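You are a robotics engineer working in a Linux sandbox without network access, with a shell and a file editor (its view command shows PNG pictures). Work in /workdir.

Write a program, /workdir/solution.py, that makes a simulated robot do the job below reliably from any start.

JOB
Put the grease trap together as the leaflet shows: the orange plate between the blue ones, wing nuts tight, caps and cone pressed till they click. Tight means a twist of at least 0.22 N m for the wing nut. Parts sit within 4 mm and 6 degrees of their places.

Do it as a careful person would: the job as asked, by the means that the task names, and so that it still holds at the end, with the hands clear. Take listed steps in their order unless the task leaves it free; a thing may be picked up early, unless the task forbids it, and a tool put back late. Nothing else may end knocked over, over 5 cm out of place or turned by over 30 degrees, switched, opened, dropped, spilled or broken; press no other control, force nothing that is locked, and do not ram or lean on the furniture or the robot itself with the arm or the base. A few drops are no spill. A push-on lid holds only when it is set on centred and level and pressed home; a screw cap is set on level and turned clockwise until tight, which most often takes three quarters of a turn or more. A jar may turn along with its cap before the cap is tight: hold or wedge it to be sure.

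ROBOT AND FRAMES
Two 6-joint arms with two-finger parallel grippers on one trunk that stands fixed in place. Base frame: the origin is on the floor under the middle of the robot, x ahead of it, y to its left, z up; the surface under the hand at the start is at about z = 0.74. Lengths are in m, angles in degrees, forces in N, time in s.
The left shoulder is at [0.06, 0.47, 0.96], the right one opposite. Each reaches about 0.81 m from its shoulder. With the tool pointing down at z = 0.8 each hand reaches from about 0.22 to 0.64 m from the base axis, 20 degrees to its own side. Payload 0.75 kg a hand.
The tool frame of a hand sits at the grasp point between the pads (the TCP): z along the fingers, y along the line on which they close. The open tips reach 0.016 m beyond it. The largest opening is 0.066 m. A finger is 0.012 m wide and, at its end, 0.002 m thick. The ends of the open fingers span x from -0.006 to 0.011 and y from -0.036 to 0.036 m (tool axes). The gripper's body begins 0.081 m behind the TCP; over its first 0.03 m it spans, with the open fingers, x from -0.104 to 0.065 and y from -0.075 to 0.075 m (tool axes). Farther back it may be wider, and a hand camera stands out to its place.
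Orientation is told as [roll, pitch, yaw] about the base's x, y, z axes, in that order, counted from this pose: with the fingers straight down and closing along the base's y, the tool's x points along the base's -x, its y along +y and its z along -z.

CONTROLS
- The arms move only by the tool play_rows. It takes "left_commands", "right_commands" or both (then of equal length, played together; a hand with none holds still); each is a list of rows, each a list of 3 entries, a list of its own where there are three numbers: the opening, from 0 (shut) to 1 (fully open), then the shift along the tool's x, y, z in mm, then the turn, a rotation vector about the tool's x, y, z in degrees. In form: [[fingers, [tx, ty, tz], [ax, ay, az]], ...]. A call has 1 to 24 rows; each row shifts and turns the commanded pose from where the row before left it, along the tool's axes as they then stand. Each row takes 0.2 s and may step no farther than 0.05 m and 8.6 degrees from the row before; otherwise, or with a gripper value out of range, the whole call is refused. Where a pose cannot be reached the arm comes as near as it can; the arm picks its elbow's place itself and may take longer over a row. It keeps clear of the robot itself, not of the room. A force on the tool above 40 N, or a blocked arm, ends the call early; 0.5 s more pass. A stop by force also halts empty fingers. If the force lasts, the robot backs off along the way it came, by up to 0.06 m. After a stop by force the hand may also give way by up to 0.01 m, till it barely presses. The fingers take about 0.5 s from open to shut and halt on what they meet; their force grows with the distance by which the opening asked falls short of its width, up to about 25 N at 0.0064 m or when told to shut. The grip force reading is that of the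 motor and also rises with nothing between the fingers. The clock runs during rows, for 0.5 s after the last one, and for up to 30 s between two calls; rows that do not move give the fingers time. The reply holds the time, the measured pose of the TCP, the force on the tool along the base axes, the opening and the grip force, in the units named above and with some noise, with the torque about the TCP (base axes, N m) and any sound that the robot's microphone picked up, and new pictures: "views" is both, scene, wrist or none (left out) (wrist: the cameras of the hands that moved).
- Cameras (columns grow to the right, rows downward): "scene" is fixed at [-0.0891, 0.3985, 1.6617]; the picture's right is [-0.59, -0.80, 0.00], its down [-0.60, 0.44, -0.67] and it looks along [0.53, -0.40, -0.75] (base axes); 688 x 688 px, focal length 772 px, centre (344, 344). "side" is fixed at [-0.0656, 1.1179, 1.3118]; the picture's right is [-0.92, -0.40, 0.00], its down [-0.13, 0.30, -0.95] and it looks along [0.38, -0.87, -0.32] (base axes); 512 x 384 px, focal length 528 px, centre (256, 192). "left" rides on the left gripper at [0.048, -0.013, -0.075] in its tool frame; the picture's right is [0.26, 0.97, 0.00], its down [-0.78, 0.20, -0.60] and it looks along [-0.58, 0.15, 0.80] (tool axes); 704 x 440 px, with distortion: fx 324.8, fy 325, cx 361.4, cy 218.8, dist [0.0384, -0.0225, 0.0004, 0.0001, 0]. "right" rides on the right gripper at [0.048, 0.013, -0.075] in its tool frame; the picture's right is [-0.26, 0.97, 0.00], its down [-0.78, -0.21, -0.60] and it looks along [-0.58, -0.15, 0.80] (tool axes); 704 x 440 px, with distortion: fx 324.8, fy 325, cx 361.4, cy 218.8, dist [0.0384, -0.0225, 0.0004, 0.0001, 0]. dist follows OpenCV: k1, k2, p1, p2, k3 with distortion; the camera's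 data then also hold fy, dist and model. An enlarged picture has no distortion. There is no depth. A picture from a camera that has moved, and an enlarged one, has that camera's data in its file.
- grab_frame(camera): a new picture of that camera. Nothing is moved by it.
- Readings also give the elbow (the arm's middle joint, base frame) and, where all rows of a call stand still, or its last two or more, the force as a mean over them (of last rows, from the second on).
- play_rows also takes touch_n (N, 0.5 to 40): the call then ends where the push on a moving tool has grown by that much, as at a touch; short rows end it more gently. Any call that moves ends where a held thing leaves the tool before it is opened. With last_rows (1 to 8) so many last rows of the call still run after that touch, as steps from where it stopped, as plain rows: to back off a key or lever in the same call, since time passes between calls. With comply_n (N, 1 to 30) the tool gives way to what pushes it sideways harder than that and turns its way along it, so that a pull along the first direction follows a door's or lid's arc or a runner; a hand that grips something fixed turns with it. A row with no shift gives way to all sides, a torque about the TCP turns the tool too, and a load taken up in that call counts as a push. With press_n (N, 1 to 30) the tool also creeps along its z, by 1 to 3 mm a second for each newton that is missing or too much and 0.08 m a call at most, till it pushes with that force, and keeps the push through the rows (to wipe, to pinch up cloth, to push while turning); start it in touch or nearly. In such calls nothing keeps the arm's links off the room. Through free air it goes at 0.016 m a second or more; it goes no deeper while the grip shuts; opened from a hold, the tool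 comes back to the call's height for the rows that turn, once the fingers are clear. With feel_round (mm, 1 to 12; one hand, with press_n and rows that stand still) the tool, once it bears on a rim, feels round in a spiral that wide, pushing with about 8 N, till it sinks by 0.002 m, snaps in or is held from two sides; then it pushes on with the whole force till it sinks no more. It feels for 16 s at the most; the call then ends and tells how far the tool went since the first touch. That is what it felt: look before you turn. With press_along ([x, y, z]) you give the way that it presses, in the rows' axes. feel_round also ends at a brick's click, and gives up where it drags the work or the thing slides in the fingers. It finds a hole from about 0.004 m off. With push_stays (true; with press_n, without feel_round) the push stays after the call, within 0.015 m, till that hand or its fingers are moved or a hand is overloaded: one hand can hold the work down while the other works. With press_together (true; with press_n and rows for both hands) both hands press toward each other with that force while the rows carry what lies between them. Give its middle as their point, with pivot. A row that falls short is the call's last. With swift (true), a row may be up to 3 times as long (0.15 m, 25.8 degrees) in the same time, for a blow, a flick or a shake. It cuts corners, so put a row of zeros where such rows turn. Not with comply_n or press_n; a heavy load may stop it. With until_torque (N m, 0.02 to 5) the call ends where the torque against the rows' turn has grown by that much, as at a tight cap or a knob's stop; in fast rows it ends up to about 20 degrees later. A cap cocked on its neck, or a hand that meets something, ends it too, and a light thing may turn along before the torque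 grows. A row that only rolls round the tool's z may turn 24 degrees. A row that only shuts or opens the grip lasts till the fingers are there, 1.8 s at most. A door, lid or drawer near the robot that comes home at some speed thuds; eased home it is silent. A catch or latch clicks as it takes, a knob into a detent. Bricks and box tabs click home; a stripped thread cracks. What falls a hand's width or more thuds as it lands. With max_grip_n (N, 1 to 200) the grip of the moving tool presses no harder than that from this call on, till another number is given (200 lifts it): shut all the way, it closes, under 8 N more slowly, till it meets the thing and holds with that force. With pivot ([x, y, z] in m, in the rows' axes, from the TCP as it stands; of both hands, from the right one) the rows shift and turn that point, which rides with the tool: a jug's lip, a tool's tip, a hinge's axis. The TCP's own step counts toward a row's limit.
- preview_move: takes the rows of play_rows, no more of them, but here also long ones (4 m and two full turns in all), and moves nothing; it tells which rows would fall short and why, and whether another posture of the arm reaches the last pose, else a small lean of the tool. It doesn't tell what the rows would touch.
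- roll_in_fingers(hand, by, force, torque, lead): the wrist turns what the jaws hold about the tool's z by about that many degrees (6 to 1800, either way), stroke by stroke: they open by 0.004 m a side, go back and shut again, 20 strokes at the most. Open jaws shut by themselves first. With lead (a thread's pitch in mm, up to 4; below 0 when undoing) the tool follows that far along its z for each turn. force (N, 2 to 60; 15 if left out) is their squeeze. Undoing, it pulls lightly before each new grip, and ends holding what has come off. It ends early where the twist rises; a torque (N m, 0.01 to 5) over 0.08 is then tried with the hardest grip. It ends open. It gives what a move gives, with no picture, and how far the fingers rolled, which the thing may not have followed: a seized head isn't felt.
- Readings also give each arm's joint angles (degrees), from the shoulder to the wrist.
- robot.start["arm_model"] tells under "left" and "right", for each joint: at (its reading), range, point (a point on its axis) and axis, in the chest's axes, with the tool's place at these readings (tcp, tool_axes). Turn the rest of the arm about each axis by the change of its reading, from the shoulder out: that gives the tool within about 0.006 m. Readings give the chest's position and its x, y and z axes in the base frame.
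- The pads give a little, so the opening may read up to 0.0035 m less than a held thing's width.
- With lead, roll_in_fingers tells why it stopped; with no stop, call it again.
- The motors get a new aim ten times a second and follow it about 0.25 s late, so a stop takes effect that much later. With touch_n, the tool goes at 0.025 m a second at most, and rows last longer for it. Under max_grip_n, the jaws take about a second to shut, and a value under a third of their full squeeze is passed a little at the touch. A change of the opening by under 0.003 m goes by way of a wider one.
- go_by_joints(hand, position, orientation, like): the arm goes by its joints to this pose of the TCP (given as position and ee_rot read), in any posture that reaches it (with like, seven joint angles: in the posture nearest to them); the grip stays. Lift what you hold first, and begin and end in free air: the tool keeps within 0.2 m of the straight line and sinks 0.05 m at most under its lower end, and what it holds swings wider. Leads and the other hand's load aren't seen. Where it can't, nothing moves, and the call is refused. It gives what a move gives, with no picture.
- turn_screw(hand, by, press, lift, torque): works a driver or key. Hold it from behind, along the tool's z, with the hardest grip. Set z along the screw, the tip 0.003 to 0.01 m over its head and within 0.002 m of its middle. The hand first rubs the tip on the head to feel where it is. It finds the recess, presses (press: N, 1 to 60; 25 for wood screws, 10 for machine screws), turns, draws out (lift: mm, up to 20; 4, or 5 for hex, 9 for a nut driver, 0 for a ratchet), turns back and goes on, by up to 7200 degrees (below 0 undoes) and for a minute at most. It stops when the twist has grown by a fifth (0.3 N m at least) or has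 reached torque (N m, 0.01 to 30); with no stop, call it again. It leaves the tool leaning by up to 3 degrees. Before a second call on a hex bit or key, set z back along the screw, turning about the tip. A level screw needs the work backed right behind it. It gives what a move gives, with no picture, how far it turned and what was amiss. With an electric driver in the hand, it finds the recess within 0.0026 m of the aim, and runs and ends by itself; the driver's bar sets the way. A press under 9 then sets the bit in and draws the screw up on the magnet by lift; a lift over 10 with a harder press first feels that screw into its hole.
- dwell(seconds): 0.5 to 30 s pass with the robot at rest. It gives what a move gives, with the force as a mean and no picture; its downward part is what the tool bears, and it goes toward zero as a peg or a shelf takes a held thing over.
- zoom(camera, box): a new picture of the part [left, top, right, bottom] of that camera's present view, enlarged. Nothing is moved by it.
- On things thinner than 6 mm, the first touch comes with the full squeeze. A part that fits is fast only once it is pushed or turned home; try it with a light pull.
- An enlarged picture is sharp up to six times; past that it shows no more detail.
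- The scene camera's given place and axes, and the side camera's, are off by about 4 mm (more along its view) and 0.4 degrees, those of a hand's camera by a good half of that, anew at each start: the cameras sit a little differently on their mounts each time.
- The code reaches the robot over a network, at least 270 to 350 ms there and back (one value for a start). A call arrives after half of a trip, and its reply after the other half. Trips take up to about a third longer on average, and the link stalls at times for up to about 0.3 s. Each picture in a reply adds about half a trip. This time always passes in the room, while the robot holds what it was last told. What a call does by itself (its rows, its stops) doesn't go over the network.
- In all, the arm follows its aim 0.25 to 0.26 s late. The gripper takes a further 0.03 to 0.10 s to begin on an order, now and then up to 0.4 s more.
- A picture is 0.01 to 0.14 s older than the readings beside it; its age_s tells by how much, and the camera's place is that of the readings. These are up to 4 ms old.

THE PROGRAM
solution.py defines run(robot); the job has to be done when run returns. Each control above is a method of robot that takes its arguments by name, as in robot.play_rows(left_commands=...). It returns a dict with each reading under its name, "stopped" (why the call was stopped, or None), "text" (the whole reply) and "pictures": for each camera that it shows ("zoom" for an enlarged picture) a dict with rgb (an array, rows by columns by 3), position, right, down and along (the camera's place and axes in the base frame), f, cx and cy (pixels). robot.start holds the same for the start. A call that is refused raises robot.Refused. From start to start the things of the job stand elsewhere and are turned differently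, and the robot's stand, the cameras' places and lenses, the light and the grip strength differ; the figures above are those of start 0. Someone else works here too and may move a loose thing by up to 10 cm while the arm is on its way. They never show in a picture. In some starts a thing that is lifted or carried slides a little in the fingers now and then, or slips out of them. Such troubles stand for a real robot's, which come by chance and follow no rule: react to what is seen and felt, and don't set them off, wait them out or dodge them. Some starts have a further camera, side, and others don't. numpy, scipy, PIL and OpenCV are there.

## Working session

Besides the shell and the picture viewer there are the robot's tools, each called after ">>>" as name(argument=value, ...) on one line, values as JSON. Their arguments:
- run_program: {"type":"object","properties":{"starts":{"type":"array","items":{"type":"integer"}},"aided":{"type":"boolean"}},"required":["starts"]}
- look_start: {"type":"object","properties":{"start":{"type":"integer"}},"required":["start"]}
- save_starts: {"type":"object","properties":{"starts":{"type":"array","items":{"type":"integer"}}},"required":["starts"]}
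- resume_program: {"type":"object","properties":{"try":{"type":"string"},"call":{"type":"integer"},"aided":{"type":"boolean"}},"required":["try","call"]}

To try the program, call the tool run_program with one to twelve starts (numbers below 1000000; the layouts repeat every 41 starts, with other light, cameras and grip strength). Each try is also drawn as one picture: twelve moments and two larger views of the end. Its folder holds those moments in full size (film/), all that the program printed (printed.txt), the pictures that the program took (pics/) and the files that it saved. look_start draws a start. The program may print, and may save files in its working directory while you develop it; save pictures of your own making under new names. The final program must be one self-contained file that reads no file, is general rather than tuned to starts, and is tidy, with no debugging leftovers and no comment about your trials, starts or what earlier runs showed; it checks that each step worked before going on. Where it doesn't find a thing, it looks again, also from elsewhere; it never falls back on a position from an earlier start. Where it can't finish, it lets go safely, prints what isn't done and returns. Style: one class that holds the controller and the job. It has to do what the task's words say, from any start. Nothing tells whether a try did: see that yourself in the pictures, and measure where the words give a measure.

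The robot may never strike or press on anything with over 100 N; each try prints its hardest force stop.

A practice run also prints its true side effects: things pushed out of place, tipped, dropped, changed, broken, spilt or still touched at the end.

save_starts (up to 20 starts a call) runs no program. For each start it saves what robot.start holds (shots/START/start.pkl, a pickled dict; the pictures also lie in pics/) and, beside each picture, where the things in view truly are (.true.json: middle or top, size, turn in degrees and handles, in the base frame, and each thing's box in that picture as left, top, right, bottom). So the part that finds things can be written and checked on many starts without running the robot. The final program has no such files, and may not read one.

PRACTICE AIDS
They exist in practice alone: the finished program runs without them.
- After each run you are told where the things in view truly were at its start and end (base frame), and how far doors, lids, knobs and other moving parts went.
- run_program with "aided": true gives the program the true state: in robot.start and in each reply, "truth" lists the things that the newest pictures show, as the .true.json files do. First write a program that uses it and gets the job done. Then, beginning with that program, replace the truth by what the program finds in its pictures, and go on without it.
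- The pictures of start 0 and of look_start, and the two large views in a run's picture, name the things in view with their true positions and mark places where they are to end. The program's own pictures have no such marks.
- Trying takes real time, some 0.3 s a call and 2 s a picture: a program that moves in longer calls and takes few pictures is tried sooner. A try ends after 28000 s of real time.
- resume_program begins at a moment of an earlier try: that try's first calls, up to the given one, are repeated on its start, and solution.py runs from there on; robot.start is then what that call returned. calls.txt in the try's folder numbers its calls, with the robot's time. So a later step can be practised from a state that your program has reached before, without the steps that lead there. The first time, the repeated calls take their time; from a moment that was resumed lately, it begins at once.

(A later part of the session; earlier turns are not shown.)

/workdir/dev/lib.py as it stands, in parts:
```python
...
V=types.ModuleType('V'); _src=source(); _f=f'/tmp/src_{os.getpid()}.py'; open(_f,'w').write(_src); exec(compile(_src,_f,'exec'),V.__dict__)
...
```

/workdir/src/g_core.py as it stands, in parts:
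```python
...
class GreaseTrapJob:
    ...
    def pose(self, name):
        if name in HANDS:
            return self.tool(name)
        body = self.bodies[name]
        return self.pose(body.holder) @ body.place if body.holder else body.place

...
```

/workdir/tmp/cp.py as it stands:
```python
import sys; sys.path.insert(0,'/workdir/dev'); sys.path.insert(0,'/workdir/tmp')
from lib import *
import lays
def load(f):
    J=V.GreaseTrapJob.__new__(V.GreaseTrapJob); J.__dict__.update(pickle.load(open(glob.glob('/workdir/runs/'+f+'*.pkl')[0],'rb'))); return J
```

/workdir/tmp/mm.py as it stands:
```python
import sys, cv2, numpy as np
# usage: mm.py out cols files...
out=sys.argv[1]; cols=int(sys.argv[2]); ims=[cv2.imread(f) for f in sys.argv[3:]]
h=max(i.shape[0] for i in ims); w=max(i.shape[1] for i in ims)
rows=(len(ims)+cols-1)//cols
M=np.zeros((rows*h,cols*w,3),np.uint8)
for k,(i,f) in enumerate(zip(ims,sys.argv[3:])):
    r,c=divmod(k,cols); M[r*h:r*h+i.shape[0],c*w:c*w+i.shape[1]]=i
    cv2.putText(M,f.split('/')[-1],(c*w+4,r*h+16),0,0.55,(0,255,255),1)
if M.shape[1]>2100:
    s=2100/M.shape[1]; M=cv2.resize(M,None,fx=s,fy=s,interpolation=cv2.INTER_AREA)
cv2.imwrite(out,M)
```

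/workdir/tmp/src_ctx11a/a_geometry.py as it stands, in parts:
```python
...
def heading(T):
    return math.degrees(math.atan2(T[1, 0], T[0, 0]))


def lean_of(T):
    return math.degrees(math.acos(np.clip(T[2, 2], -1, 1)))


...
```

```bash
cd /workdir; sed -n '/v118_/,/v121_/p' runs/042_start75/log.txt | cut -c1-170 | head -40; python tmp/mm.py tmp/m.png 3 runs/042_start75/v118_right.jpg runs/042_start75/v119_right.jpg runs/042_start75/v120_right.jpg runs/042_start72/v076_left.jpg runs/042_start72/v077_left.jpg runs/042_start74/v084_right.jpg
```

```text
[593 t1207 r1733] picture v118_right.jpg
[593 t1207 r1733]    nut out    ok  m0.76 n180 s1 step [ 0.1  -0.05 -0.05] [0.17 0.04 0.05] 
[594 t1210 r1736]  drive r  1 to [ 0.39 -0.13  0.9 ] miss [0.54 1.11 1.92] [ 0.1 -0.1  0.1] F [ 4.4  5.2 -0.5] op 17.7 
[595 t1211 r1737]  drive r  1 to [ 0.39 -0.13  0.9 ] miss [-0.92 -0.84 -0.94] [-0.   0.1  0. ] F [0.7 0.5 2.2] op 17.7 
[596 t1212 r1739]  drive r  1 to [ 0.39 -0.13  0.9 ] miss [-0.4  -0.25 -1.02] [-0.2  0.2  0. ] F [-7.2 -7.8 -0.3] op 17.7 
[597 t1221 r1763]   !! play_rows stopped in row 4 (right hand): it sank and bears again, or is held from two sides; the commanded pose is now the measured one {'the right
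[597 t1221 r1763] PRESS 5 height 7.6 clicked {'cap'} [-2.   -2.3  -0.8   0.22 -0.25  0.01]
[599 t1222 r1768] picture v119_right.jpg
[599 t1222 r1768]    nut out    BAD m0.30 n176 s16 step [-0.38 -0.79 -0.28] [-0.11  0.02 -0.07] 
[599 t1222 r1768] RESTS 7.6
[600 t1227 r1778]  drive r 13 to [ 0.39 -0.13  0.89] miss [ 0.3  -3.16  1.96] [-0.4  0.4  0.6] F [4.3 4.1 3.8] op 17.6 {'free': False}
[601 t1228 r1781]  drive r  1 to [ 0.39 -0.13  0.89] miss [-0.1 -0.  -0. ] [-0.  0. -0.] F [1.  0.9 0.3] op 17.6 {'free': False}
[602 t1229 r1783]  opening 27.0 [26.9]
[603 t1232 r1785]  drive r  6 to [ 0.39 -0.13  0.92] miss [-0.06  0.01 -2.87] [-0.2  0.2  0.1] F [ 0.5  0.  -5.9] op 26.9 
[604 t1234 r1787]  drive r  3 to [ 0.39 -0.13  0.94] miss [0.16 0.24 0.81] [ 0. -0.  0.] F [ 0.2 -0.9 -5. ] op 65.4 {'rest': 2}
[605 t1234 r1789] picture v120_right.jpg
[605 t1234 r1789]    lid        ok  m0.66 n108 s2 step [-2.06 -0.84 -0.34] [-0.02  0.13  0.15] 
[605 t1234 r1789]    nut out    ok  m0.66 n160 s21 step [1.02 0.13 0.1 ] [ 0.07 -0.23 14.08] WIDE 
[606 t1236 r1791] CHECKPOINT tighten nut out
[606 t1236 r1791] TIGHTEN nut out
[608 t1246 r1800]  drive r 41 to [ 0.39 -0.13  0.92] miss [-0.55 -0.57  0.44] [ 0.1  0.1 -0.3] F [0.6 1.2 2.2] op 65.4 {'rest': 2}
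[609 t1246 r1802] picture v121_right.jpg
```

View /workdir/tmp/m.png

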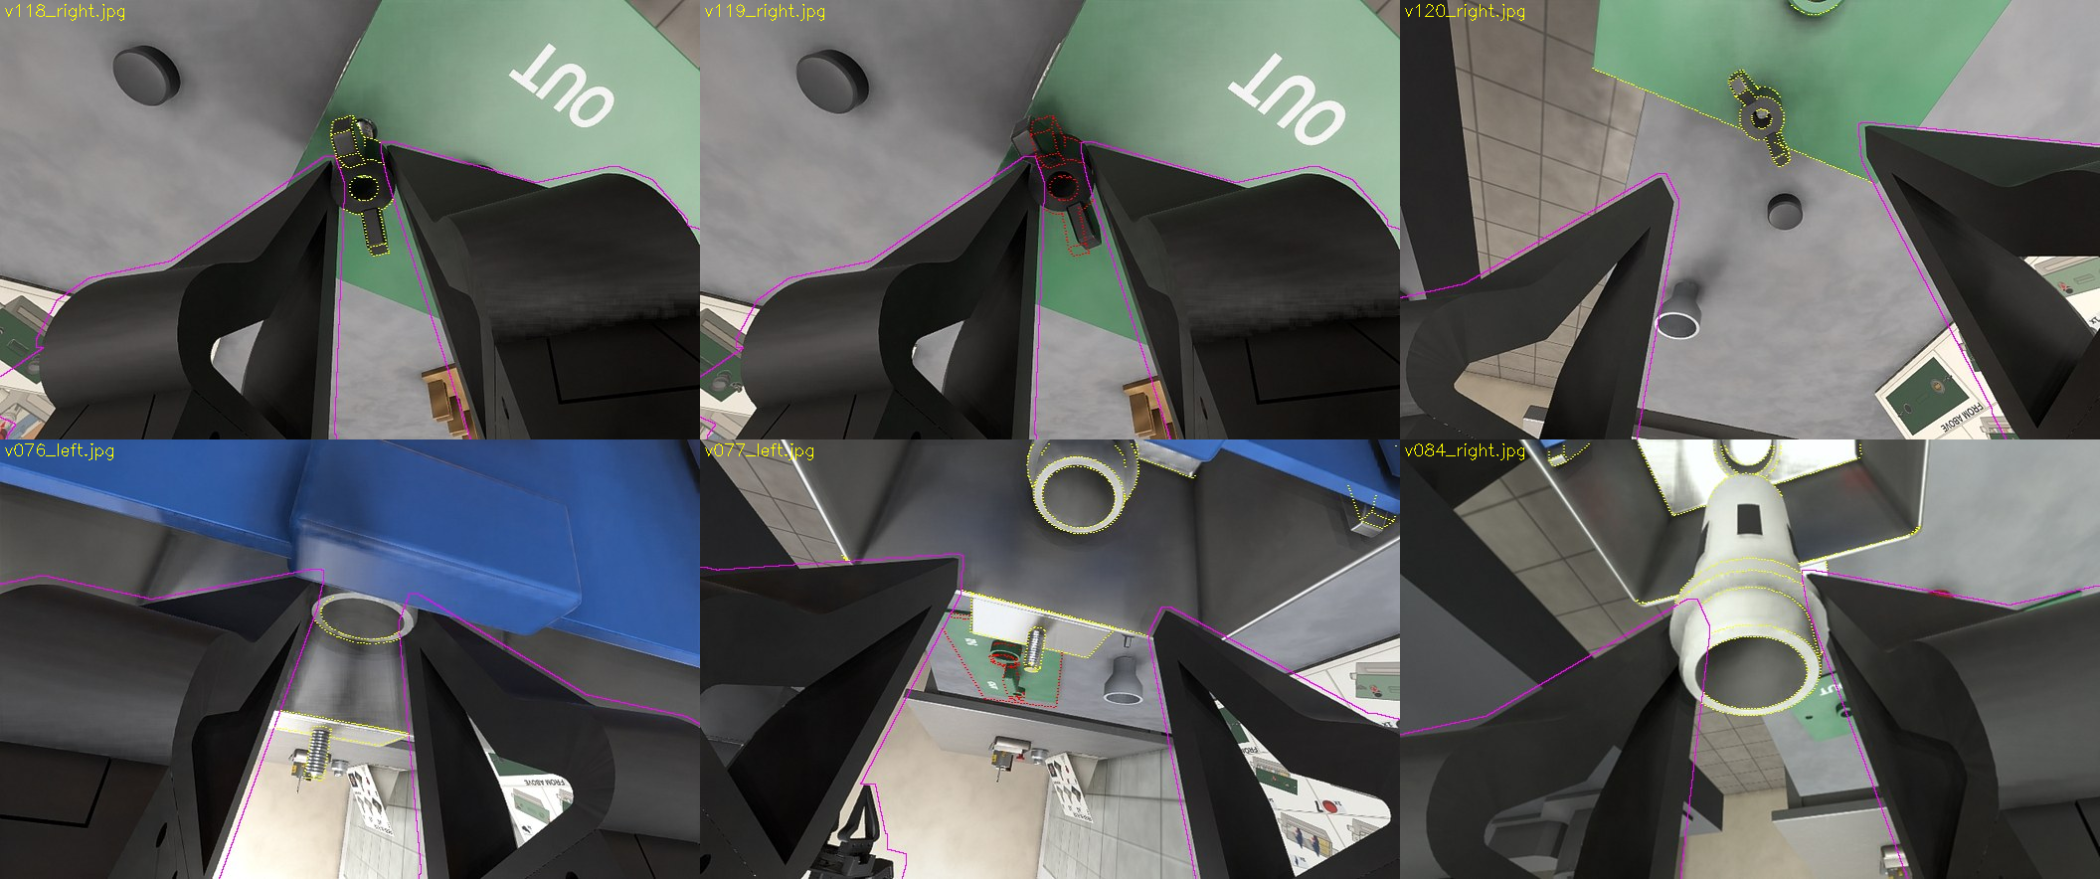

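```bash
cd /workdir; df -h . | tail -1; du -sh runs runs/042_start72; cp -r src tmp/src_ctx12a
```

```text
/dev/vda        252G   11G   71G  13% /
8.5G	runs
```

>>> run_program(starts=[76,77,78,79,80,81,82,83], aided=false)

```text
start 76: the program ran to its end; ended at 1533 s after 786 calls; force stops 1, the hardest at 40 N; side effects: none; picture: runs/043_start76/film.png
truly, at the start (base frame, m): baffle plate middle [0.716, 0.252, 0.801], turned -105.0 degrees; weir plate middle [0.73, 0.305, 0.801], turned -105.0 degrees; baffle plate middle [0.701, 0.199, 0.801], turned -105.0 degrees; scrap basket middle [0.526, 0.156, 0.774], turned 124.0 degrees; standpipe middle [0.573, -0.317, 0.782], turned -27.0 degrees; trap lid middle [0.603, -0.481, 0.756], turned 13.0 degrees; pipe cap middle [0.465, -0.08, 0.748], turned 85.0 degrees; wing nut middle [0.417, -0.049, 0.752], turned -92.0 degrees; wing nut middle [0.412, -0.185, 0.752], turned -45.0 degrees; inlet cone middle [0.499, -0.248, 0.768], turned -91.0 degrees; vent cap middle [0.428, -0.31, 0.749], turned -62.0 degrees; grease trap tank middle [0.635, -0.1, 0.808], turned -90.0 degrees
truly, at the end (base frame, m): baffle plate middle [0.428, -0.032, 0.801], turned -89.0 degrees; weir plate middle [0.428, 0.017, 0.801], turned -89.0 degrees; baffle plate middle [0.427, 0.067, 0.801], turned -89.0 degrees; scrap basket middle [0.426, 0.118, 0.818], turned 91.0 degrees; standpipe middle [0.43, -0.076, 0.79], turned -135.0 degrees; trap lid middle [0.429, 0.024, 0.875], turned -89.0 degrees; pipe cap middle [0.43, -0.076, 0.83], turned 84.0 degrees; wing nut middle [0.425, 0.174, 0.876], turned 93.0 degrees; wing nut middle [0.43, -0.129, 0.876], turned -9.0 degrees; inlet cone middle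 [0.427, 0.117, 0.892], turned -153.0 degrees; vent cap middle [0.43, -0.074, 0.873], turned -76.0 degrees
Setback: the vent hasn't clicked in
The grease trap is put together.

start 77: the program ran to its end; ended at 1471 s after 731 calls; force stops 0; side effects: none; picture: runs/043_start77/film.png
truly, at the start (base frame, m): baffle plate middle [0.675, 0.392, 0.801], turned -75.0 degrees; weir plate middle [0.66, 0.445, 0.801], turned -75.0 degrees; baffle plate middle [0.689, 0.339, 0.801], turned -75.0 degrees; scrap basket middle [0.476, 0.408, 0.774], turned -157.0 degrees; standpipe middle [0.454, 0.219, 0.782], turned 90.0 degrees; trap lid middle [0.526, -0.347, 0.756], turned 172.0 degrees; pipe cap middle [0.448, 0.016, 0.748], turned -94.0 degrees; wing nut middle [0.398, 0.016, 0.752], turned -82.0 degrees; wing nut middle [0.387, -0.131, 0.752], turned -44.0 degrees; inlet cone middle [0.454, -0.053, 0.768], turned 90.0 degrees; vent cap middle [0.482, -0.186, 0.749], turned 108.0 degrees; grease trap tank middle [0.585, 0.05, 0.808], turned -90.0 degrees
truly, at the end (base frame, m): baffle plate middle [0.382, -0.033, 0.801], turned -89.0 degrees; weir plate middle [0.382, 0.017, 0.801], turned -89.0 degrees; baffle plate middle [0.38, 0.068, 0.801], turned -89.0 degrees; scrap basket middle [0.379, 0.118, 0.818], turned 91.0 degrees; standpipe middle [0.383, -0.076, 0.79], turned 76.0 degrees; trap lid middle [0.381, 0.023, 0.875], turned -89.0 degrees; pipe cap middle [0.383, -0.076, 0.83], turned -44.0 degrees; wing nut middle [0.378, 0.174, 0.876], turned -42.0 degrees; wing nut middle [0.384, -0.13, 0.876], turned -165.0 degrees; inlet cone middle [0.38, 0.116, 0.892], turned -58.0 degrees; vent cap middle [0.383, -0.075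, 0.873], turned -71.0 degrees
Setback: the nut in has slid in the fingers
Setback: the cone has slid in the fingers
The grease trap is put together.

start 78: the program ran to its end; ended at 1497 s after 866 calls; force stops 0; side effects: none; picture: runs/043_start78/film.png
truly, at the start (base frame, m): baffle plate middle [0.658, 0.238, 0.801], turned -93.0 degrees; weir plate middle [0.661, 0.293, 0.801], turned -93.0 degrees; baffle plate middle [0.655, 0.183, 0.801], turned -93.0 degrees; scrap basket middle [0.394, 0.037, 0.774], turned -89.0 degrees; standpipe middle [0.44, 0.138, 0.782], turned 105.0 degrees; trap lid middle [0.47, -0.507, 0.756], turned -95.0 degrees; pipe cap middle [0.451, -0.125, 0.748], turned 96.0 degrees; wing nut middle [0.386, -0.068, 0.752], turned -121.0 degrees; wing nut middle [0.366, -0.148, 0.752], turned 95.0 degrees; inlet cone middle [0.451, -0.226, 0.768], turned 120.0 degrees; vent cap middle [0.459, -0.298, 0.749], turned 92.0 degrees; grease trap tank middle [0.585, -0.1, 0.808], turned -90.0 degrees
truly, at the end (base frame, m): baffle plate middle [0.379, -0.041, 0.801], turned -90.0 degrees; weir plate middle [0.379, 0.008, 0.801], turned -90.0 degrees; baffle plate middle [0.378, 0.059, 0.801], turned -90.0 degrees; scrap basket middle [0.379, 0.109, 0.818], turned -90.0 degrees; standpipe middle [0.379, -0.085, 0.79], turned 170.0 degrees; trap lid middle [0.48, -0.514, 0.756], turned -95.0 degrees; pipe cap middle [0.379, -0.085, 0.83], turned -36.0 degrees; wing nut middle [0.422, 0.428, 0.752], turned 150.0 degrees; wing nut middle [0.525, -0.293, 0.752], turned -105.0 degrees; inlet cone middle [0.363, -0.733, 0.768], turned 50.0 degrees; vent cap middle [0.459, -0.298, 0.749], turned 92.0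 degrees
Setback: not where it was: nut in
Setback: the lid doesn't go into its place
Setback: the lid doesn't go into its place
Setback: the lid doesn't go into its place
Setback: the lid doesn't go into its place
Setback: the part has slipped out of the fingers
Setback: the part has slipped out of the fingers
Setback: the lid doesn't go into its place
Setback: the lid doesn't go into its place
Not done: lid, nut in, nut out, cone, vent

start 79: the program ran to its end; ended at 1465 s after 743 calls; force stops 0; side effects: none; picture: runs/043_start79/film.png
truly, at the start (base frame, m): baffle plate middle [0.653, 0.173, 0.801], turned -93.0 degrees; weir plate middle [0.656, 0.228, 0.801], turned -93.0 degrees; baffle plate middle [0.651, 0.118, 0.801], turned -93.0 degrees; scrap basket middle [0.433, 0.183, 0.774], turned 162.0 degrees; standpipe middle [0.433, 0.063, 0.782], turned -103.0 degrees; trap lid middle [0.514, -0.475, 0.756], turned -7.0 degrees; pipe cap middle [0.448, -0.083, 0.748], turned 65.0 degrees; wing nut middle [0.423, -0.017, 0.752], turned -82.0 degrees; wing nut middle [0.362, -0.157, 0.752], turned 167.0 degrees; inlet cone middle [0.45, -0.205, 0.768], turned 80.0 degrees; vent cap middle [0.378, -0.239, 0.749], turned 78.0 degrees; grease trap tank middle [0.585, -0.1, 0.808], turned -90.0 degrees; slotted drying block middle [0.653, 0.173, 0.767], turned -93.0 degrees
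truly, at the end (base frame, m): baffle plate middle [0.378, -0.03, 0.801], turned -92.0 degrees; weir plate middle [0.38, 0.02, 0.801], turned -92.0 degrees; baffle plate middle [0.381, 0.07, 0.801], turned -92.0 degrees; scrap basket middle [0.382, 0.121, 0.818], turned 88.0 degrees; standpipe middle [0.376, -0.072, 0.79], turned 69.0 degrees; trap lid middle [0.378, 0.027, 0.875], turned -91.0 degrees; pipe cap middle [0.376, -0.072, 0.83], turned 81.0 degrees; wing nut middle [0.382, 0.178, 0.876], turned 134.0 degrees; wing nut middle [0.375, -0.126, 0.876], turned -169.0 degrees; inlet cone middle [0.38, 0.12, 0.892], turned -77.0 degrees; vent cap middle [0.376, -0.071, 0.873], turned 112.0 degrees
The grease trap is put together.

start 80: the program ran to its end; ended at 1445 s after 728 calls; force stops 0; side effects: none; picture: runs/043_start80/film.png
truly, at the start (base frame, m): baffle plate middle [0.598, 0.355, 0.801], turned -64.0 degrees; weir plate middle [0.574, 0.405, 0.801], turned -64.0 degrees; baffle plate middle [0.622, 0.306, 0.801], turned -64.0 degrees; scrap basket middle [0.354, 0.259, 0.774], turned -75.0 degrees; standpipe middle [0.394, -0.243, 0.782], turned 24.0 degrees; trap lid middle [0.491, -0.475, 0.756], turned -143.0 degrees; pipe cap middle [0.365, -0.011, 0.748], turned 120.0 degrees; wing nut middle [0.304, 0.002, 0.752], turned 67.0 degrees; wing nut middle [0.307, -0.11, 0.752], turned -66.0 degrees; inlet cone middle [0.413, -0.102, 0.768], turned 90.0 degrees; vent cap middle [0.351, -0.173, 0.749], turned -38.0 degrees; grease trap tank middle [0.535, 0.0, 0.808], turned -90.0 degrees
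truly, at the end (base frame, m): baffle plate middle [0.385, -0.03, 0.801], turned -90.0 degrees; weir plate middle [0.385, 0.022, 0.801], turned -90.0 degrees; baffle plate middle [0.384, 0.071, 0.801], turned -89.0 degrees; scrap basket middle [0.384, 0.121, 0.818], turned -90.0 degrees; standpipe middle [0.385, -0.073, 0.79], turned -94.0 degrees; trap lid middle [0.384, 0.027, 0.875], turned -89.0 degrees; pipe cap middle [0.385, -0.073, 0.83], turned 118.0 degrees; wing nut middle [0.382, 0.178, 0.876], turned -91.0 degrees; wing nut middle [0.385, -0.126, 0.876], turned -131.0 degrees; inlet cone middle [0.383, 0.12, 0.892], turned -52.0 degrees; vent cap middle [0.385, -0.071, 0.873], turned -172.0 degrees
The grease trap is put together.

start 81: the program ran to its end; ended at 1398 s after 706 calls; force stops 0; side effects: none; picture: runs/043_start81/film.png
truly, at the start (base frame, m): baffle plate middle [0.716, 0.347, 0.801], turned -121.0 degrees; weir plate middle [0.744, 0.394, 0.801], turned -121.0 degrees; baffle plate middle [0.687, 0.3, 0.801], turned -121.0 degrees; scrap basket middle [0.416, 0.275, 0.774], turned 109.0 degrees; standpipe middle [0.463, 0.418, 0.782], turned -171.0 degrees; trap lid middle [0.505, -0.329, 0.756], turned -10.0 degrees; pipe cap middle [0.432, 0.039, 0.748], turned -142.0 degrees; wing nut middle [0.357, 0.085, 0.752], turned -116.0 degrees; wing nut middle [0.345, -0.104, 0.752], turned -59.0 degrees; inlet cone middle [0.458, -0.081, 0.768], turned 101.0 degrees; vent cap middle [0.468, -0.16, 0.749], turned 59.0 degrees; grease trap tank middle [0.585, 0.05, 0.808], turned -90.0 degrees
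truly, at the end (base frame, m): baffle plate middle [0.382, -0.036, 0.801], turned -92.0 degrees; weir plate middle [0.384, 0.013, 0.801], turned -92.0 degrees; baffle plate middle [0.385, 0.064, 0.801], turned -92.0 degrees; scrap basket middle [0.387, 0.114, 0.818], turned 88.0 degrees; standpipe middle [0.381, -0.079, 0.79], turned -167.0 degrees; trap lid middle [0.384, 0.019, 0.875], turned -92.0 degrees; pipe cap middle [0.381, -0.079, 0.83], turned -38.0 degrees; wing nut middle [0.388, 0.171, 0.876], turned -90.0 degrees; wing nut middle [0.379, -0.133, 0.876], turned -169.0 degrees; inlet cone middle [0.386, 0.112, 0.892], turned 63.0 degrees; vent cap middle [0.381, -0.079, 0.873], turned -170.0 degrees
The grease trap is put together.

start 82: the program ran to its end; ended at 1585 s after 806 calls; force stops 0; side effects: none; picture: runs/043_start82/film.png
truly, at the start (base frame, m): baffle plate middle [0.595, 0.265, 0.801], turned -77.0 degrees; weir plate middle [0.583, 0.318, 0.801], turned -77.0 degrees; baffle plate middle [0.608, 0.211, 0.801], turned -77.0 degrees; scrap basket middle [0.332, 0.252, 0.774], turned 4.0 degrees; standpipe middle [0.329, 0.126, 0.782], turned -107.0 degrees; trap lid middle [0.481, -0.407, 0.756], turned 16.0 degrees; pipe cap middle [0.396, -0.065, 0.748], turned 107.0 degrees; wing nut middle [0.4, 0.012, 0.752], turned 68.0 degrees; wing nut middle [0.319, -0.035, 0.752], turned -110.0 degrees; inlet cone middle [0.4, -0.161, 0.768], turned 75.0 degrees; vent cap middle [0.315, -0.22, 0.749], turned -128.0 degrees; grease trap tank middle [0.535, -0.05, 0.808], turned -90.0 degrees
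truly, at the end (base frame, m): baffle plate middle [0.39, -0.037, 0.801], turned -91.0 degrees; weir plate middle [0.391, 0.013, 0.801], turned -91.0 degrees; baffle plate middle [0.392, 0.063, 0.801], turned -91.0 degrees; scrap basket middle [0.393, 0.113, 0.818], turned -91.0 degrees; standpipe middle [0.388, -0.079, 0.79], turned -156.0 degrees; trap lid middle [0.391, 0.018, 0.875], turned -91.0 degrees; pipe cap middle [0.388, -0.079, 0.83], turned -58.0 degrees; wing nut middle [0.387, -0.134, 0.876], turned 44.0 degrees; wing nut middle [0.393, 0.17, 0.876], turned -59.0 degrees; inlet cone middle [0.393, 0.111, 0.892], turned -13.0 degrees; vent cap middle [0.388, -0.08, 0.873], turned 10.0 degrees
Setback: the cone hasn't clicked in
Setback: the vent hasn't clicked in
The grease trap is put together.

start 83: the program ran to its end; ended at 1556 s after 771 calls; force stops 0; side effects: none; picture: runs/043_start83/film.png
truly, at the start (base frame, m): baffle plate middle [0.657, 0.241, 0.801], turned -90.0 degrees; weir plate middle [0.657, 0.296, 0.801], turned -90.0 degrees; baffle plate middle [0.657, 0.186, 0.801], turned -90.0 degrees; scrap basket middle [0.437, 0.201, 0.774], turned 120.0 degrees; standpipe middle [0.386, 0.011, 0.782], turned 63.0 degrees; trap lid middle [0.474, -0.497, 0.756], turned 102.0 degrees; pipe cap middle [0.391, -0.068, 0.748], turned 117.0 degrees; wing nut middle [0.325, -0.075, 0.752], turned 171.0 degrees; wing nut middle [0.331, -0.25, 0.752], turned -97.0 degrees; inlet cone middle [0.385, -0.154, 0.768], turned 98.0 degrees; vent cap middle [0.402, -0.27, 0.749], turned -143.0 degrees; grease trap tank middle [0.535, -0.05, 0.808], turned -90.0 degrees; slotted drying block middle [0.657,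 0.241, 0.767], turned -90.0 degrees
truly, at the end (base frame, m): baffle plate middle [0.377, -0.032, 0.801], turned -89.0 degrees; weir plate middle [0.376, 0.018, 0.801], turned -89.0 degrees; baffle plate middle [0.374, 0.069, 0.801], turned -89.0 degrees; scrap basket middle [0.373, 0.119, 0.818], turned 91.0 degrees; standpipe middle [0.377, -0.075, 0.79], turned -81.0 degrees; trap lid middle [0.374, 0.022, 0.875], turned -89.0 degrees; pipe cap middle [0.377, -0.075, 0.83], turned -16.0 degrees; wing nut middle [0.372, 0.175, 0.876], turned -46.0 degrees; wing nut middle [0.377, -0.129, 0.876], turned 50.0 degrees; inlet cone middle [0.372, 0.115, 0.892], turned -66.0 degrees; vent cap middle [0.376, -0.076, 0.873], turned -105.0 degrees
Setback: these can't be found: pipe
The grease trap is put together.
```

```bash
cd /workdir
ls runs/043_start78/cp_*.pkl; sed -n '/INSERT lid/,/SETBACK/p' runs/043_start78/log.txt | cut -c1-160 | head -95
```

```text
runs/043_start78/cp_106_t241.4_setback.pkl
runs/043_start78/cp_186_t421.5_haul.pkl
runs/043_start78/cp_221_t490.5_hauled.pkl
runs/043_start78/cp_259_t558.3_basket.pkl
runs/043_start78/cp_26_t53.3_surveyed.pkl
runs/043_start78/cp_302_t623.0_baffle_in.pkl
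runs/043_start78/cp_351_t694.8_baffle_out.pkl
runs/043_start78/cp_400_t768.0_weir.pkl
runs/043_start78/cp_430_t851.0_pipe.pkl
runs/043_start78/cp_459_t903.9_cap.pkl
runs/043_start78/cp_522_t991.3_setback.pkl
runs/043_start78/cp_566_t1041.2_setback.pkl
runs/043_start78/cp_640_t1146.2_setback.pkl
runs/043_start78/cp_697_t1212.7_setback.pkl
runs/043_start78/cp_701_t1224.2_setback.pkl
runs/043_start78/cp_726_t1283.6_setback.pkl
runs/043_start78/cp_805_t1408.5_setback.pkl
runs/043_start78/cp_851_t1461.0_setback.pkl
[471 t925 r1809] INSERT lid
[473 t936 r1831]  drive r 35 to [0.39 0.01 0.92] miss [-2.39 -0.86 -2.44] [-0.2  0.7  0.2] F [1.5 0.5 0.8] op 15.7 {'rest': 2}
[474 t936 r1834] picture v087_right.jpg
[474 t936 r1834]    rack       ok  m0.87 n160 s1 step [-0.02 -0.85  0.42] [ 0.07 -0.13 -0.14] 
[474 t936 r1834]    lid        ok  m0.74 n214 s8 step [ 0.22  1.02 -0.49] [0.06 0.03 0.06] 
[475 t936 r1839] picture v088_scene.jpg
[475 t936 r1839]    tank       ok  m0.55 n94 s19 step [-4.61  1.26  0.15] [-0.37  0.24  1.39] WIDE 
[475 t936 r1839]    lid        ok  m0.82 n299 s13 step [-0.43  0.21 -1.07] [ 0.4   0.66 -0.31] 
[476 t936 r1843] picture v089_right.jpg
[476 t936 r1843]    lid        ok  m0.75 n212 s2 step [ 0.11  0.29 -0.06] [ 0.01 -0.11  0.05] 
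[477 t939 r1849]  drive r  1 to [0.38 0.01 0.92] miss [-0.53 -0.89 -5.72] [-0.4  0.3  0.2] F [ 6.1  7.7 -6.1] op 15.7 
[478 t940 r1852]  drive r  1 to [0.38 0.01 0.92] miss [-0.1   0.42 -1.75] [-0.4  0.2 -0.3] F [ 0.6  1.9 -8. ] op 15.7 
[479 t940 r1856] picture v090_scene.jpg
[479 t940 r1856]    tank       ok  m0.51 n92 s15 step [-0.05 -0.01  0.22] [-0.36  0.18  0.04] 
[479 t940 r1856]    lid        ok  m0.80 n303 s13 step [ 1.5  -0.18  0.73] [ 0.    0.09 -0.05] 
[480 t940 r1860] picture v091_right.jpg
[480 t940 r1860]    lid        ok  m0.73 n207 s2 step [ 0.11  0.23 -0.09] [ 0.01 -0.12  0.09] 
[481 t943 r1863]  drive r  1 to [0.38 0.01 0.91] miss [-1.    0.74  0.72] [-0.  -0.2 -0. ] F [12.5 14.9 -2.2] op 15.7 
[482 t944 r1867]  drive r  1 to [0.38 0.01 0.91] miss [0.45 0.09 2.74] [ 0.3 -0.2  0.2] F [2.3 2.7 1.3] op 15.7 
[483 t946 r1871]  drive r  1 to [0.38 0.01 0.91] miss [ 0.36 -0.62  1.71] [ 0.1 -0.1  0.1] F [1.8 2.  2.2] op 15.7 
[484 t947 r1874]  drive r  1 to [0.38 0.01 0.91] miss [ 0.03 -0.9  -0.54] [-0.2  0.1  0.1] F [ -7.  -10.4  -3.1] op 15.7 
[485 t948 r1877]  drive r  1 to [0.38 0.01 0.91] miss [-0.6   0.12 -0.22] [-0.2  0.1 -0.3] F [-4.4 -6.4 -5.7] op 15.7 
[486 t950 r1880]  drive r  1 to [0.38 0.01 0.91] miss [-0.56  0.37  0.81] [0.1 0.1 0.3] F [-1.  -1.   0.2] op 15.7 {'free': False}
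[487 t951 r1883]  drive r  1 to [0.38 0.01 0.9 ] miss [-0.06  0.56  3.14] [ 0.2 -0.1  0.1] F [1.9 0.8 5.7] op 15.7 {'free': False}
[488 t952 r1887]  drive r  1 to [0.38 0.01 0.9 ] miss [0.06 1.81 4.82] [ 0.6 -0.4 -0. ] F [2.4 2.7 3.8] op 15.7 {'free': False}
[489 t953 r1890]  drive r  1 to [0.38 0.01 0.9 ] miss [0.15 1.72 4.08] [ 0.4 -0.3  0. ] F [0.5 2.1 2.4] op 15.7 {'free': False}
[490 t955 r1894]  drive r  1 to [0.38 0.01 0.9 ] miss [0.05 1.62 3.23] [ 0.3 -0.2  0.1] F [0.5 1.3 2.7] op 15.7 {'free': False}
[491 t956 r1897]  drive r  1 to [0.38 0.01 0.9 ] miss [0.06 1.51 2.6 ] [ 0.3 -0.2  0.1] F [-0.3  0.7  1.9] op 15.7 {'free': False}
[492 t957 r1900]  drive r  1 to [0.38 0.01 0.89] miss [0.26 1.51 5.01] [ 0.3 -0.3  0. ] F [1.7 2.  8.9] op 15.7 {'free': False}
[493 t957 r1904] picture v092_right.jpg
[493 t957 r1904]    lid        ok  m0.76 n224 s1 step [ 0.1   0.12 -0.05] [ 3.2  -0.35 -0.21] WIDE 
[494 t957 r1908] picture v093_scene.jpg
[494 t957 r1908]    tank       ok  m0.49 n77 s19 step [-0.11 -0.3   0.03] [-0.41 -0.05 -0.21] 
[494 t957 r1908]    lid        ok  m0.84 n264 s6 step [-0.84  0.4  -0.05] [-0.06  0.61 -0.01] 
[495 t957 r1913] picture v094_right.jpg
[495 t957 r1913]    lid        ok  m0.75 n222 s1 step [ 0.09 -0.04  0.02] [-0.01 -0.13  0.  ] 
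[496 t962 r1920]  drive r  4 to [0.38 0.02 0.92] miss [-1.27  1.03 -3.14] [-0.4  0.2  0.2] F [-0.3  1.1 -7.3] op 15.7 {'free': False}
[497 t963 r1923]  drive r  2 to [0.38 0.02 0.92] miss [ 0.76 -0.69  0.34] [-0.3 -0.3  0.3] F [-10.1 -13.1  -4.7] op 15.7 
[498 t963 r1926] picture v095_scene.jpg
[498 t963 r1926]    tank       ok  m0.54 n104 s16 step [-0.16 -0.2   0.2 ] [-0.38  0.15  0.05] 
[498 t963 r1926]    lid        ok  m0.82 n306 s4 step [ 0.89 -0.52 -0.25] [ 0.12  0.15 -0.07] 
[499 t963 r1931] picture v096_right.jpg
[499 t963 r1932]    lid        ok  m0.73 n219 s1 step [ 0.03 -0.05  0.06] [ 0.08 -0.1   0.01] 
[500 t966 r1935]  drive r  1 to [0.38 0.02 0.92] miss [0.13 0.64 1.74] [ 0.3  0.3 -0.3] F [ 8.3 11.6 -2. ] op 15.7 
[501 t967 r1939]  drive r  1 to [0.38 0.02 0.91] miss [-0.12 -0.53  0.5 ] [-0. -0. -0.] F [0.9 1.3 1.5] op 15.7 
[502 t968 r1942]  drive r  1 to [0.38 0.02 0.91] miss [-0.41  0.36 -0.59] [ 0.   0.1 -0.1] F [1.2 1.3 0.7] op 15.7 
[503 t970 r1945]  drive r  1 to [0.38 0.02 0.91] miss [-0.4   0.24  0.02] [ 0.1 -0.1  0.2] F [6.7 8.5 9.2] op 15.7 {'free': False}
[504 t971 r1949]  drive r  1 to [0.38 0.02 0.9 ] miss [-0.09  0.73  3.07] [ 0.4 -0.2  0.1] F [ 4.5  5.  10.9] op 15.7 {'free': False}
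[505 t971 r1953] picture v097_scene.jpg
[505 t971 r1953]    tank       ok  m0.51 n81 s14 step [-0.16 -0.3   0.01] [-0.34  0.17  0.04] 
[505 t971 r1953]    lid        ok  m0.81 n305 s1 step [ 0.21 -0.01  0.06] [-0.06  0.14 -0.03] 
[506 t971 r1957] picture v098_right.jpg
[506 t971 r1957]    lid        ok  m0.75 n221 s3 step [ 0.08  0.03 -0.12] [ 0.16 -0.15  0.03] 
[507 t974 r1962]  drive r  2 to [0.38 0.02 0.92] miss [-1.83  0.23 -3.77] [-0.4  0.3  0.4] F [ 1.8  1.6 -7.7] op 15.7 {'free': False}
[508 t975 r1966]  drive r  1 to [0.38 0.02 0.92] miss [-0.31  0.61 -3.83] [ 0.2 -0.   0.3] F [ 4.6  5.5 -7. ] op 15.7 
[509 t977 r1969]  drive r  1 to [0.38 0.02 0.92] miss [-0.4   0.25  0.83] [-0.1  0.3 -0.1] F [ 2.1  2.  -6.3] op 15.7 
[510 t977 r1971] picture v099_scene.jpg
[510 t977 r1971]    tank       ok  m0.52 n108 s14 step [-0.1  -0.15  0.16] [-0.37  0.1   0.02] 
[510 t977 r1972]    lid        ok  m0.78 n302 s2 step [0.48 0.15 0.34] [-0.02 -0.   -0.09] 
[511 t977 r1975] picture v100_right.jpg
[511 t977 r1975]    lid        ok  m0.73 n224 s0 step [ 0.01 -0.05  0.06] [-0.05 -0.05 -0.02] 
[512 t979 r1979]  drive r  1 to [0.38 0.02 0.92] miss [ 0.25 -0.21  0.89] [-0.2 -0.4 -0.1] F [10.7 14.  -2.7] op 15.7 
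[513 t981 r1981]  drive r  1 to [0.38 0.02 0.91] miss [-0.63 -1.04 -2.34] [-0.2 -0.1 -0. ] F [3.2 5.3 0. ] op 15.7 
[514 t982 r1985]  drive r  1 to [0.38 0.02 0.91] miss [-0.06  0.37  2.14] [-0.2  0.2  0.1] F [ -8.9 -11.5  -3.2] op 15.7 
[515 t983 r1989]  drive r  1 to [0.38 0.02 0.91] miss [-0.14  0.25 -0.64] [-0.   0.2  0.1] F [11.3 13.1 -2.2] op 15.7 
[516 t984 r1992]  drive r  1 to [0.38 0.02 0.91] miss [-0.33 -0.28  0.65] [ 0.2 -0.2  0. ] F [ 3.8  6.  -0.4] op 15.7 {'free': False}
[517 t986 r1996]  drive r  1 to [0.38 0.02 0.9 ] miss [0.17 0.6  3.7 ] [ 0.4 -0.4 -0. ] F [0.5 0.5 0.8] op 15.7 {'free': False}
[518 t987 r2000]  drive r  1 to [0.38 0.02 0.9 ] miss [0.83 1.04 6.56] [ 1.  -0.3 -0.1] F [0.8 1.5 8.8] op 15.7 {'free': False}
[519 t987 r2003] picture v101_scene.jpg
[519 t987 r2003]    tank       ok  m0.52 n80 s12 step [-0.03 -0.12  0.07] [-0.29  0.22  0.05] 
[519 t987 r2003]    lid        ok  m0.81 n301 s8 step [-0.16  0.16 -0.09] [-0.46  0.22  0.09] 
[520 t987 r2008] picture v102_right.jpg
[520 t987 r2008]    lid        ok  m0.76 n220 s16 step [ 0.08  0.08 -0.23] [-0.41  0.05  0.04] 
[521 t990 r2013]  drive r  2 to [0.38 0.02 0.92] miss [-2.63 -0.53 -3.27] [-0.2  0.3  0.2] F [ 1.1  2.  -8.9] op 15.7 {'free': False}
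[521 t990 r2013] SETBACK the lid doesn't go into its place
[523 t993 r2020] INSERT lid
[524 t994 r2023]  drive r  2 to [0.38 0.02 0.92] miss [-0.61 -1.09 -1.74] [-0.1  0.1 -0.2] F [-3.9 -6.1 -3.6] op 15.7 {'rest': 2}
[525 t994 r2025] picture v103_right.jpg
[525 t994 r2025]    rack       ok  m0.86 n162 s7 step [-0.42 -1.55 -2.68] [-0.14  0.35 -0.19] 
[525 t994 r2025]    lid        ok  m0.74 n219 s0 step [ 0.03 -0.03  0.16] [-0.57 -0.24 -0.02] 
[526 t994 r2028] picture v104_scene.jpg
[526 t994 r2029]    tank       ok  m0.53 n109 s13 step [-0.12 -0.19  0.11] [-0.34  0.13  0.04] 
[526 t994 r2029]    lid        ok  m0.77 n306 s8 step [-0.72  0.35 -0.68] [ 0.22  0.41 -0.21] 
[527 t994 r2033] picture v105_right.jpg
[527 t994 r2033]    lid        ok  m0.74 n224 s1 step [ 0.1  -0.06  0.14] [-0.05 -0.09  0.05] 
[528 t994 r2036] picture v106_scene.jpg
[528 t994 r2036]    tank       ok  m0.52 n109 s12 step [-0.06 -0.12  0.16] [-0.32  0.15 -0.02] 
[528 t994 r2036]    lid        ok  m0.78 n305 s1 step [-0.01  0.09 -0.16] [ 0.03  0.12 -0.07] 
[529 t994 r2040] picture v107_right.jpg
[529 t994 r2040]    lid        ok  m0.74 n223 s1 step [ 0.07 -0.02  0.08] [-0.02 -0.07  0.04] 
[530 t999 r2044]  drive r  1 to [0.38 0.01 0.92] miss [-1.7   1.28  2.7 ] [ 0.  -0.1  0.3] F [-0.8  0.5  1.1] op 15.7 
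[531 t1001 r2047]  drive r  1 to [0.38 0.01 0.91] miss [0.97 0.3  0.81] [0.2 0.  0.1] F [-0.8 -0.7  0.9] op 15.7 
[532 t1002 r2050]  drive r  1 to [0.38 0.01 0.91] miss [0.36 0.69 1.92] [ 0.2  0.  -0.3] F [3.8 3.  0.2] op 15.7 
[533 t1003 r2052]  drive r  1 to [0.38 0.01 0.91] miss [-0.43 -0.22 -0.6 ] [0.1 0.  0.2] F [4.2 5.6 0.2] op 15.7 
[534 t1005 r2055]  drive r  1 to [0.38 0.01 0.91] miss [0.79 0.63 1.08] [ 0.4 -0.4 -0.1] F [2.  1.5 1.2] op 15.7 {'free': False}
```

View /workdir/runs/043_start78/film.png

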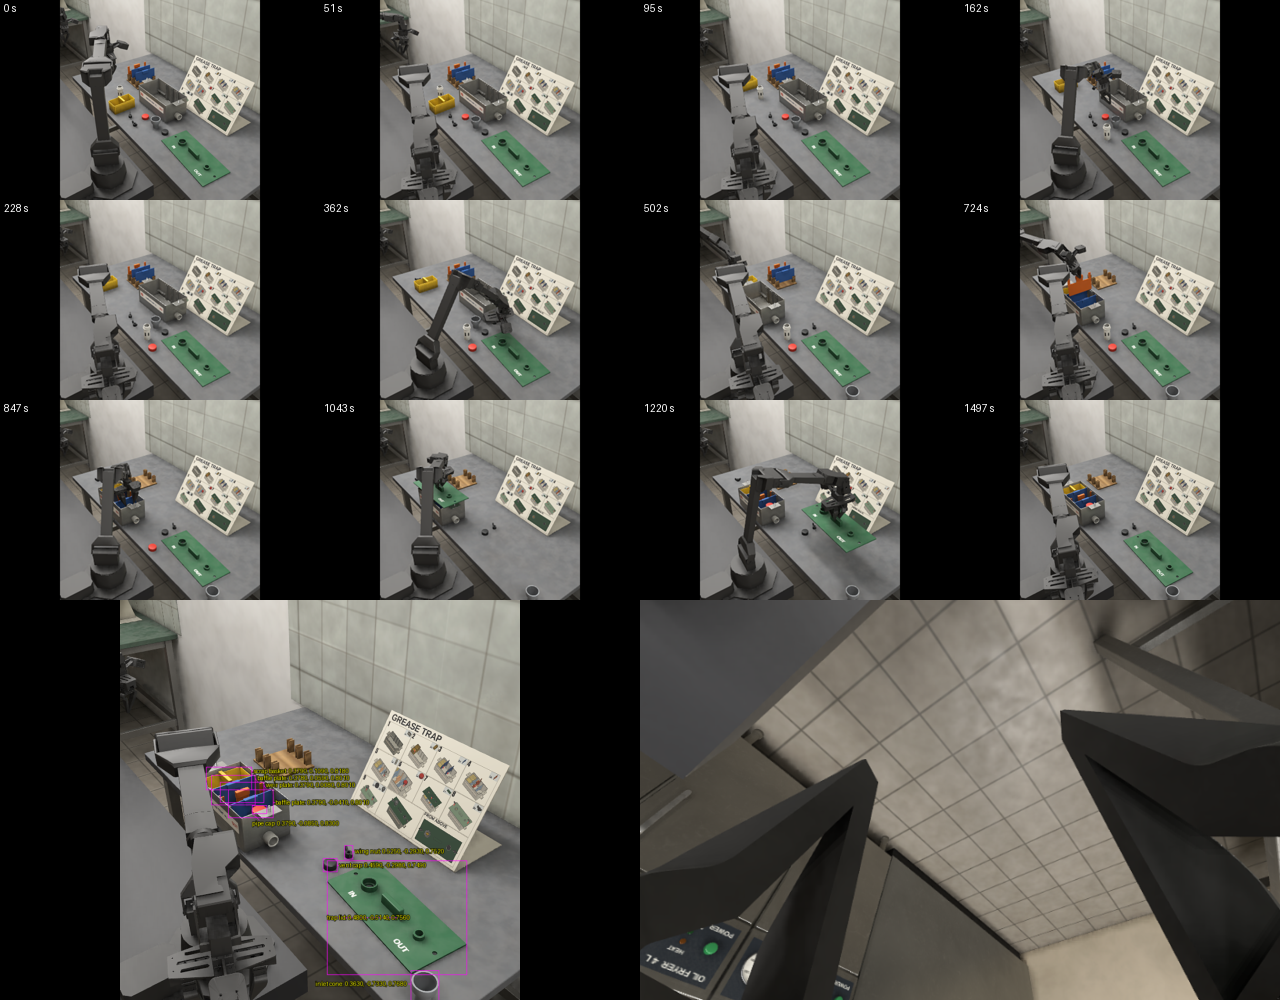

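```bash
cd /workdir; R=runs/043_start78; python tmp/mm.py tmp/m.png 3 $R/v087_right.jpg $R/v088_scene.jpg $R/v090_scene.jpg $R/v093_scene.jpg $R/v084_*.jpg $R/v085_*.jpg; sed -n '/INSERT cap/,/INSERT lid/p' $R/log.txt | grep -v drive | cut -c1-150; cd tmp; python - <<'E'
from cp import *
for t in ('400','430','459','522','566','640','697','805'):
    J=load(f'043_start78/cp_{t}_'); P=J.pose('tank'); print(t,P[:3,3].round(4),round(V.heading(P),2),round(V.lean_of(P),2), 'pipe',J.pose('pipe')[:3,3].round(4),'basket',J.pose('basket')[:3,3].round(4))
E
```

```text
[438 t870 r1671] INSERT cap
[441 t879 r1696] picture v082_right.jpg
[441 t879 r1696]    rack       ok  m0.74 n381 s2 step [-0.45  0.21 -0.31] [ 0.06 -0.17 -0.07] 
[441 t879 r1696]    tank       ok  m0.67 n223 s15 step [ 0.63 -1.64  0.4 ] [0.31 0.55 0.29] 
[441 t879 r1696]    pipe       ok  m0.67 n148 s6 step [0.23 0.17 0.14] [-0.6   0.23  0.03] 
[441 t879 r1696]    cap        ok  m0.90 n98 s1 step [-0.03 -0.09  0.38] [ 0.16 -0.08 -0.19] 
[443 t882 r1704] picture v083_scene.jpg
[443 t882 r1704]    tank       ok  m0.65 n124 s4 step [ 0.28 -0.24 -0.02] [-0.08 -0.04  0.22] 
[443 t882 r1704]    pipe       BAD m0.61 n17 s5 step [-0.6  -0.17 -0.44] [-0.03 -0.13  0.03] 
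[443 t882 r1704]    cap        ok  m0.96 n38 s4 step [ 1.07 -0.65 -0.22] [-0.33  0.24  0.02] 
[444 t882 r1709] picture v084_right.jpg
[444 t882 r1709]    tank       ok  m0.66 n197 s15 step [ 0.67 -0.3   1.21] [0.54 0.16 0.06] 
[444 t882 r1709]    pipe       ok  m0.64 n85 s2 step [ 0.3  -0.02  0.02] [ 0.21  0.05 -0.08] 
[444 t882 r1709]    cap        ok  m0.72 n97 s1 step [-0.11  0.1   0.08] [-0.    0.05  0.12] 
[454 t896 r1752]   !! play_rows None {'heard': 'snap'}
[454 t896 r1752] RESTS 0.5
[456 t899 r1759]  opening 48.8 [48.7]
[459 t904 r1767] CHECKPOINT cap
[459 t904 r1767] TAKE lid right tilt 20 cost 1.0
[462 t913 r1784] picture v085_right.jpg
[462 t913 r1784]    rack       ok  m0.70 n274 s1 step [-1.68  0.56  1.69] [0.21 0.12 0.08] 
[462 t913 r1784]    tank       ok  m0.63 n157 s26 step [ 1.76 -6.29  0.4 ] [ 0.24  0.06 -0.22] 
[462 t913 r1784]    lid        ok  m0.74 n416 s9 step [0.32 0.93 1.57] [-0.13 -0.19 -0.07] 
[469 t923 r1801]  opening 0 [15.7]
[471 t925 r1809] picture v086_right.jpg
[471 t925 r1809]    rack       ok  m0.70 n288 s1 step [-0.75  0.17  0.54] [ 0.08 -0.12  0.  ] 
[471 t925 r1809]    lid        ok  m0.67 n212 s1 step [-0.05  0.59  0.72] [-0.22 -0.66  0.05] 
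[471 t925 r1809] INSERT lid
400 [0.38 0.02 0.74] -89.98 0.08 pipe [ 0.37 -0.27  0.74] basket [0.39 0.11 0.78]
430 [0.38 0.02 0.74] -89.8 0.06 pipe [ 0.38 -0.08  0.75] basket [0.38 0.11 0.78]
459 [0.38 0.02 0.74] -89.58 0.07 pipe [ 0.38 -0.08  0.75] basket [0.38 0.11 0.78]
522 [0.38 0.02 0.74] -88.49 0.18 pipe [ 0.38 -0.08  0.75] basket [0.38 0.11 0.78]
566 [0.38 0.02 0.74] -88.48 0.26 pipe [ 0.38 -0.08  0.75] basket [0.38 0.11 0.78]
640 [0.38 0.02 0.74] -88.47 0.3 pipe [ 0.38 -0.08  0.75] basket [0.38 0.11 0.78]
697 [0.38 0.02 0.74] -88.45 0.34 pipe [ 0.38 -0.08  0.75] basket [0.38 0.11 0.78]
805 [0.38 0.02 0.74] -88.48 0.39 pipe [ 0.38 -0.08  0.75] basket [0.38 0.11 0.78]
```

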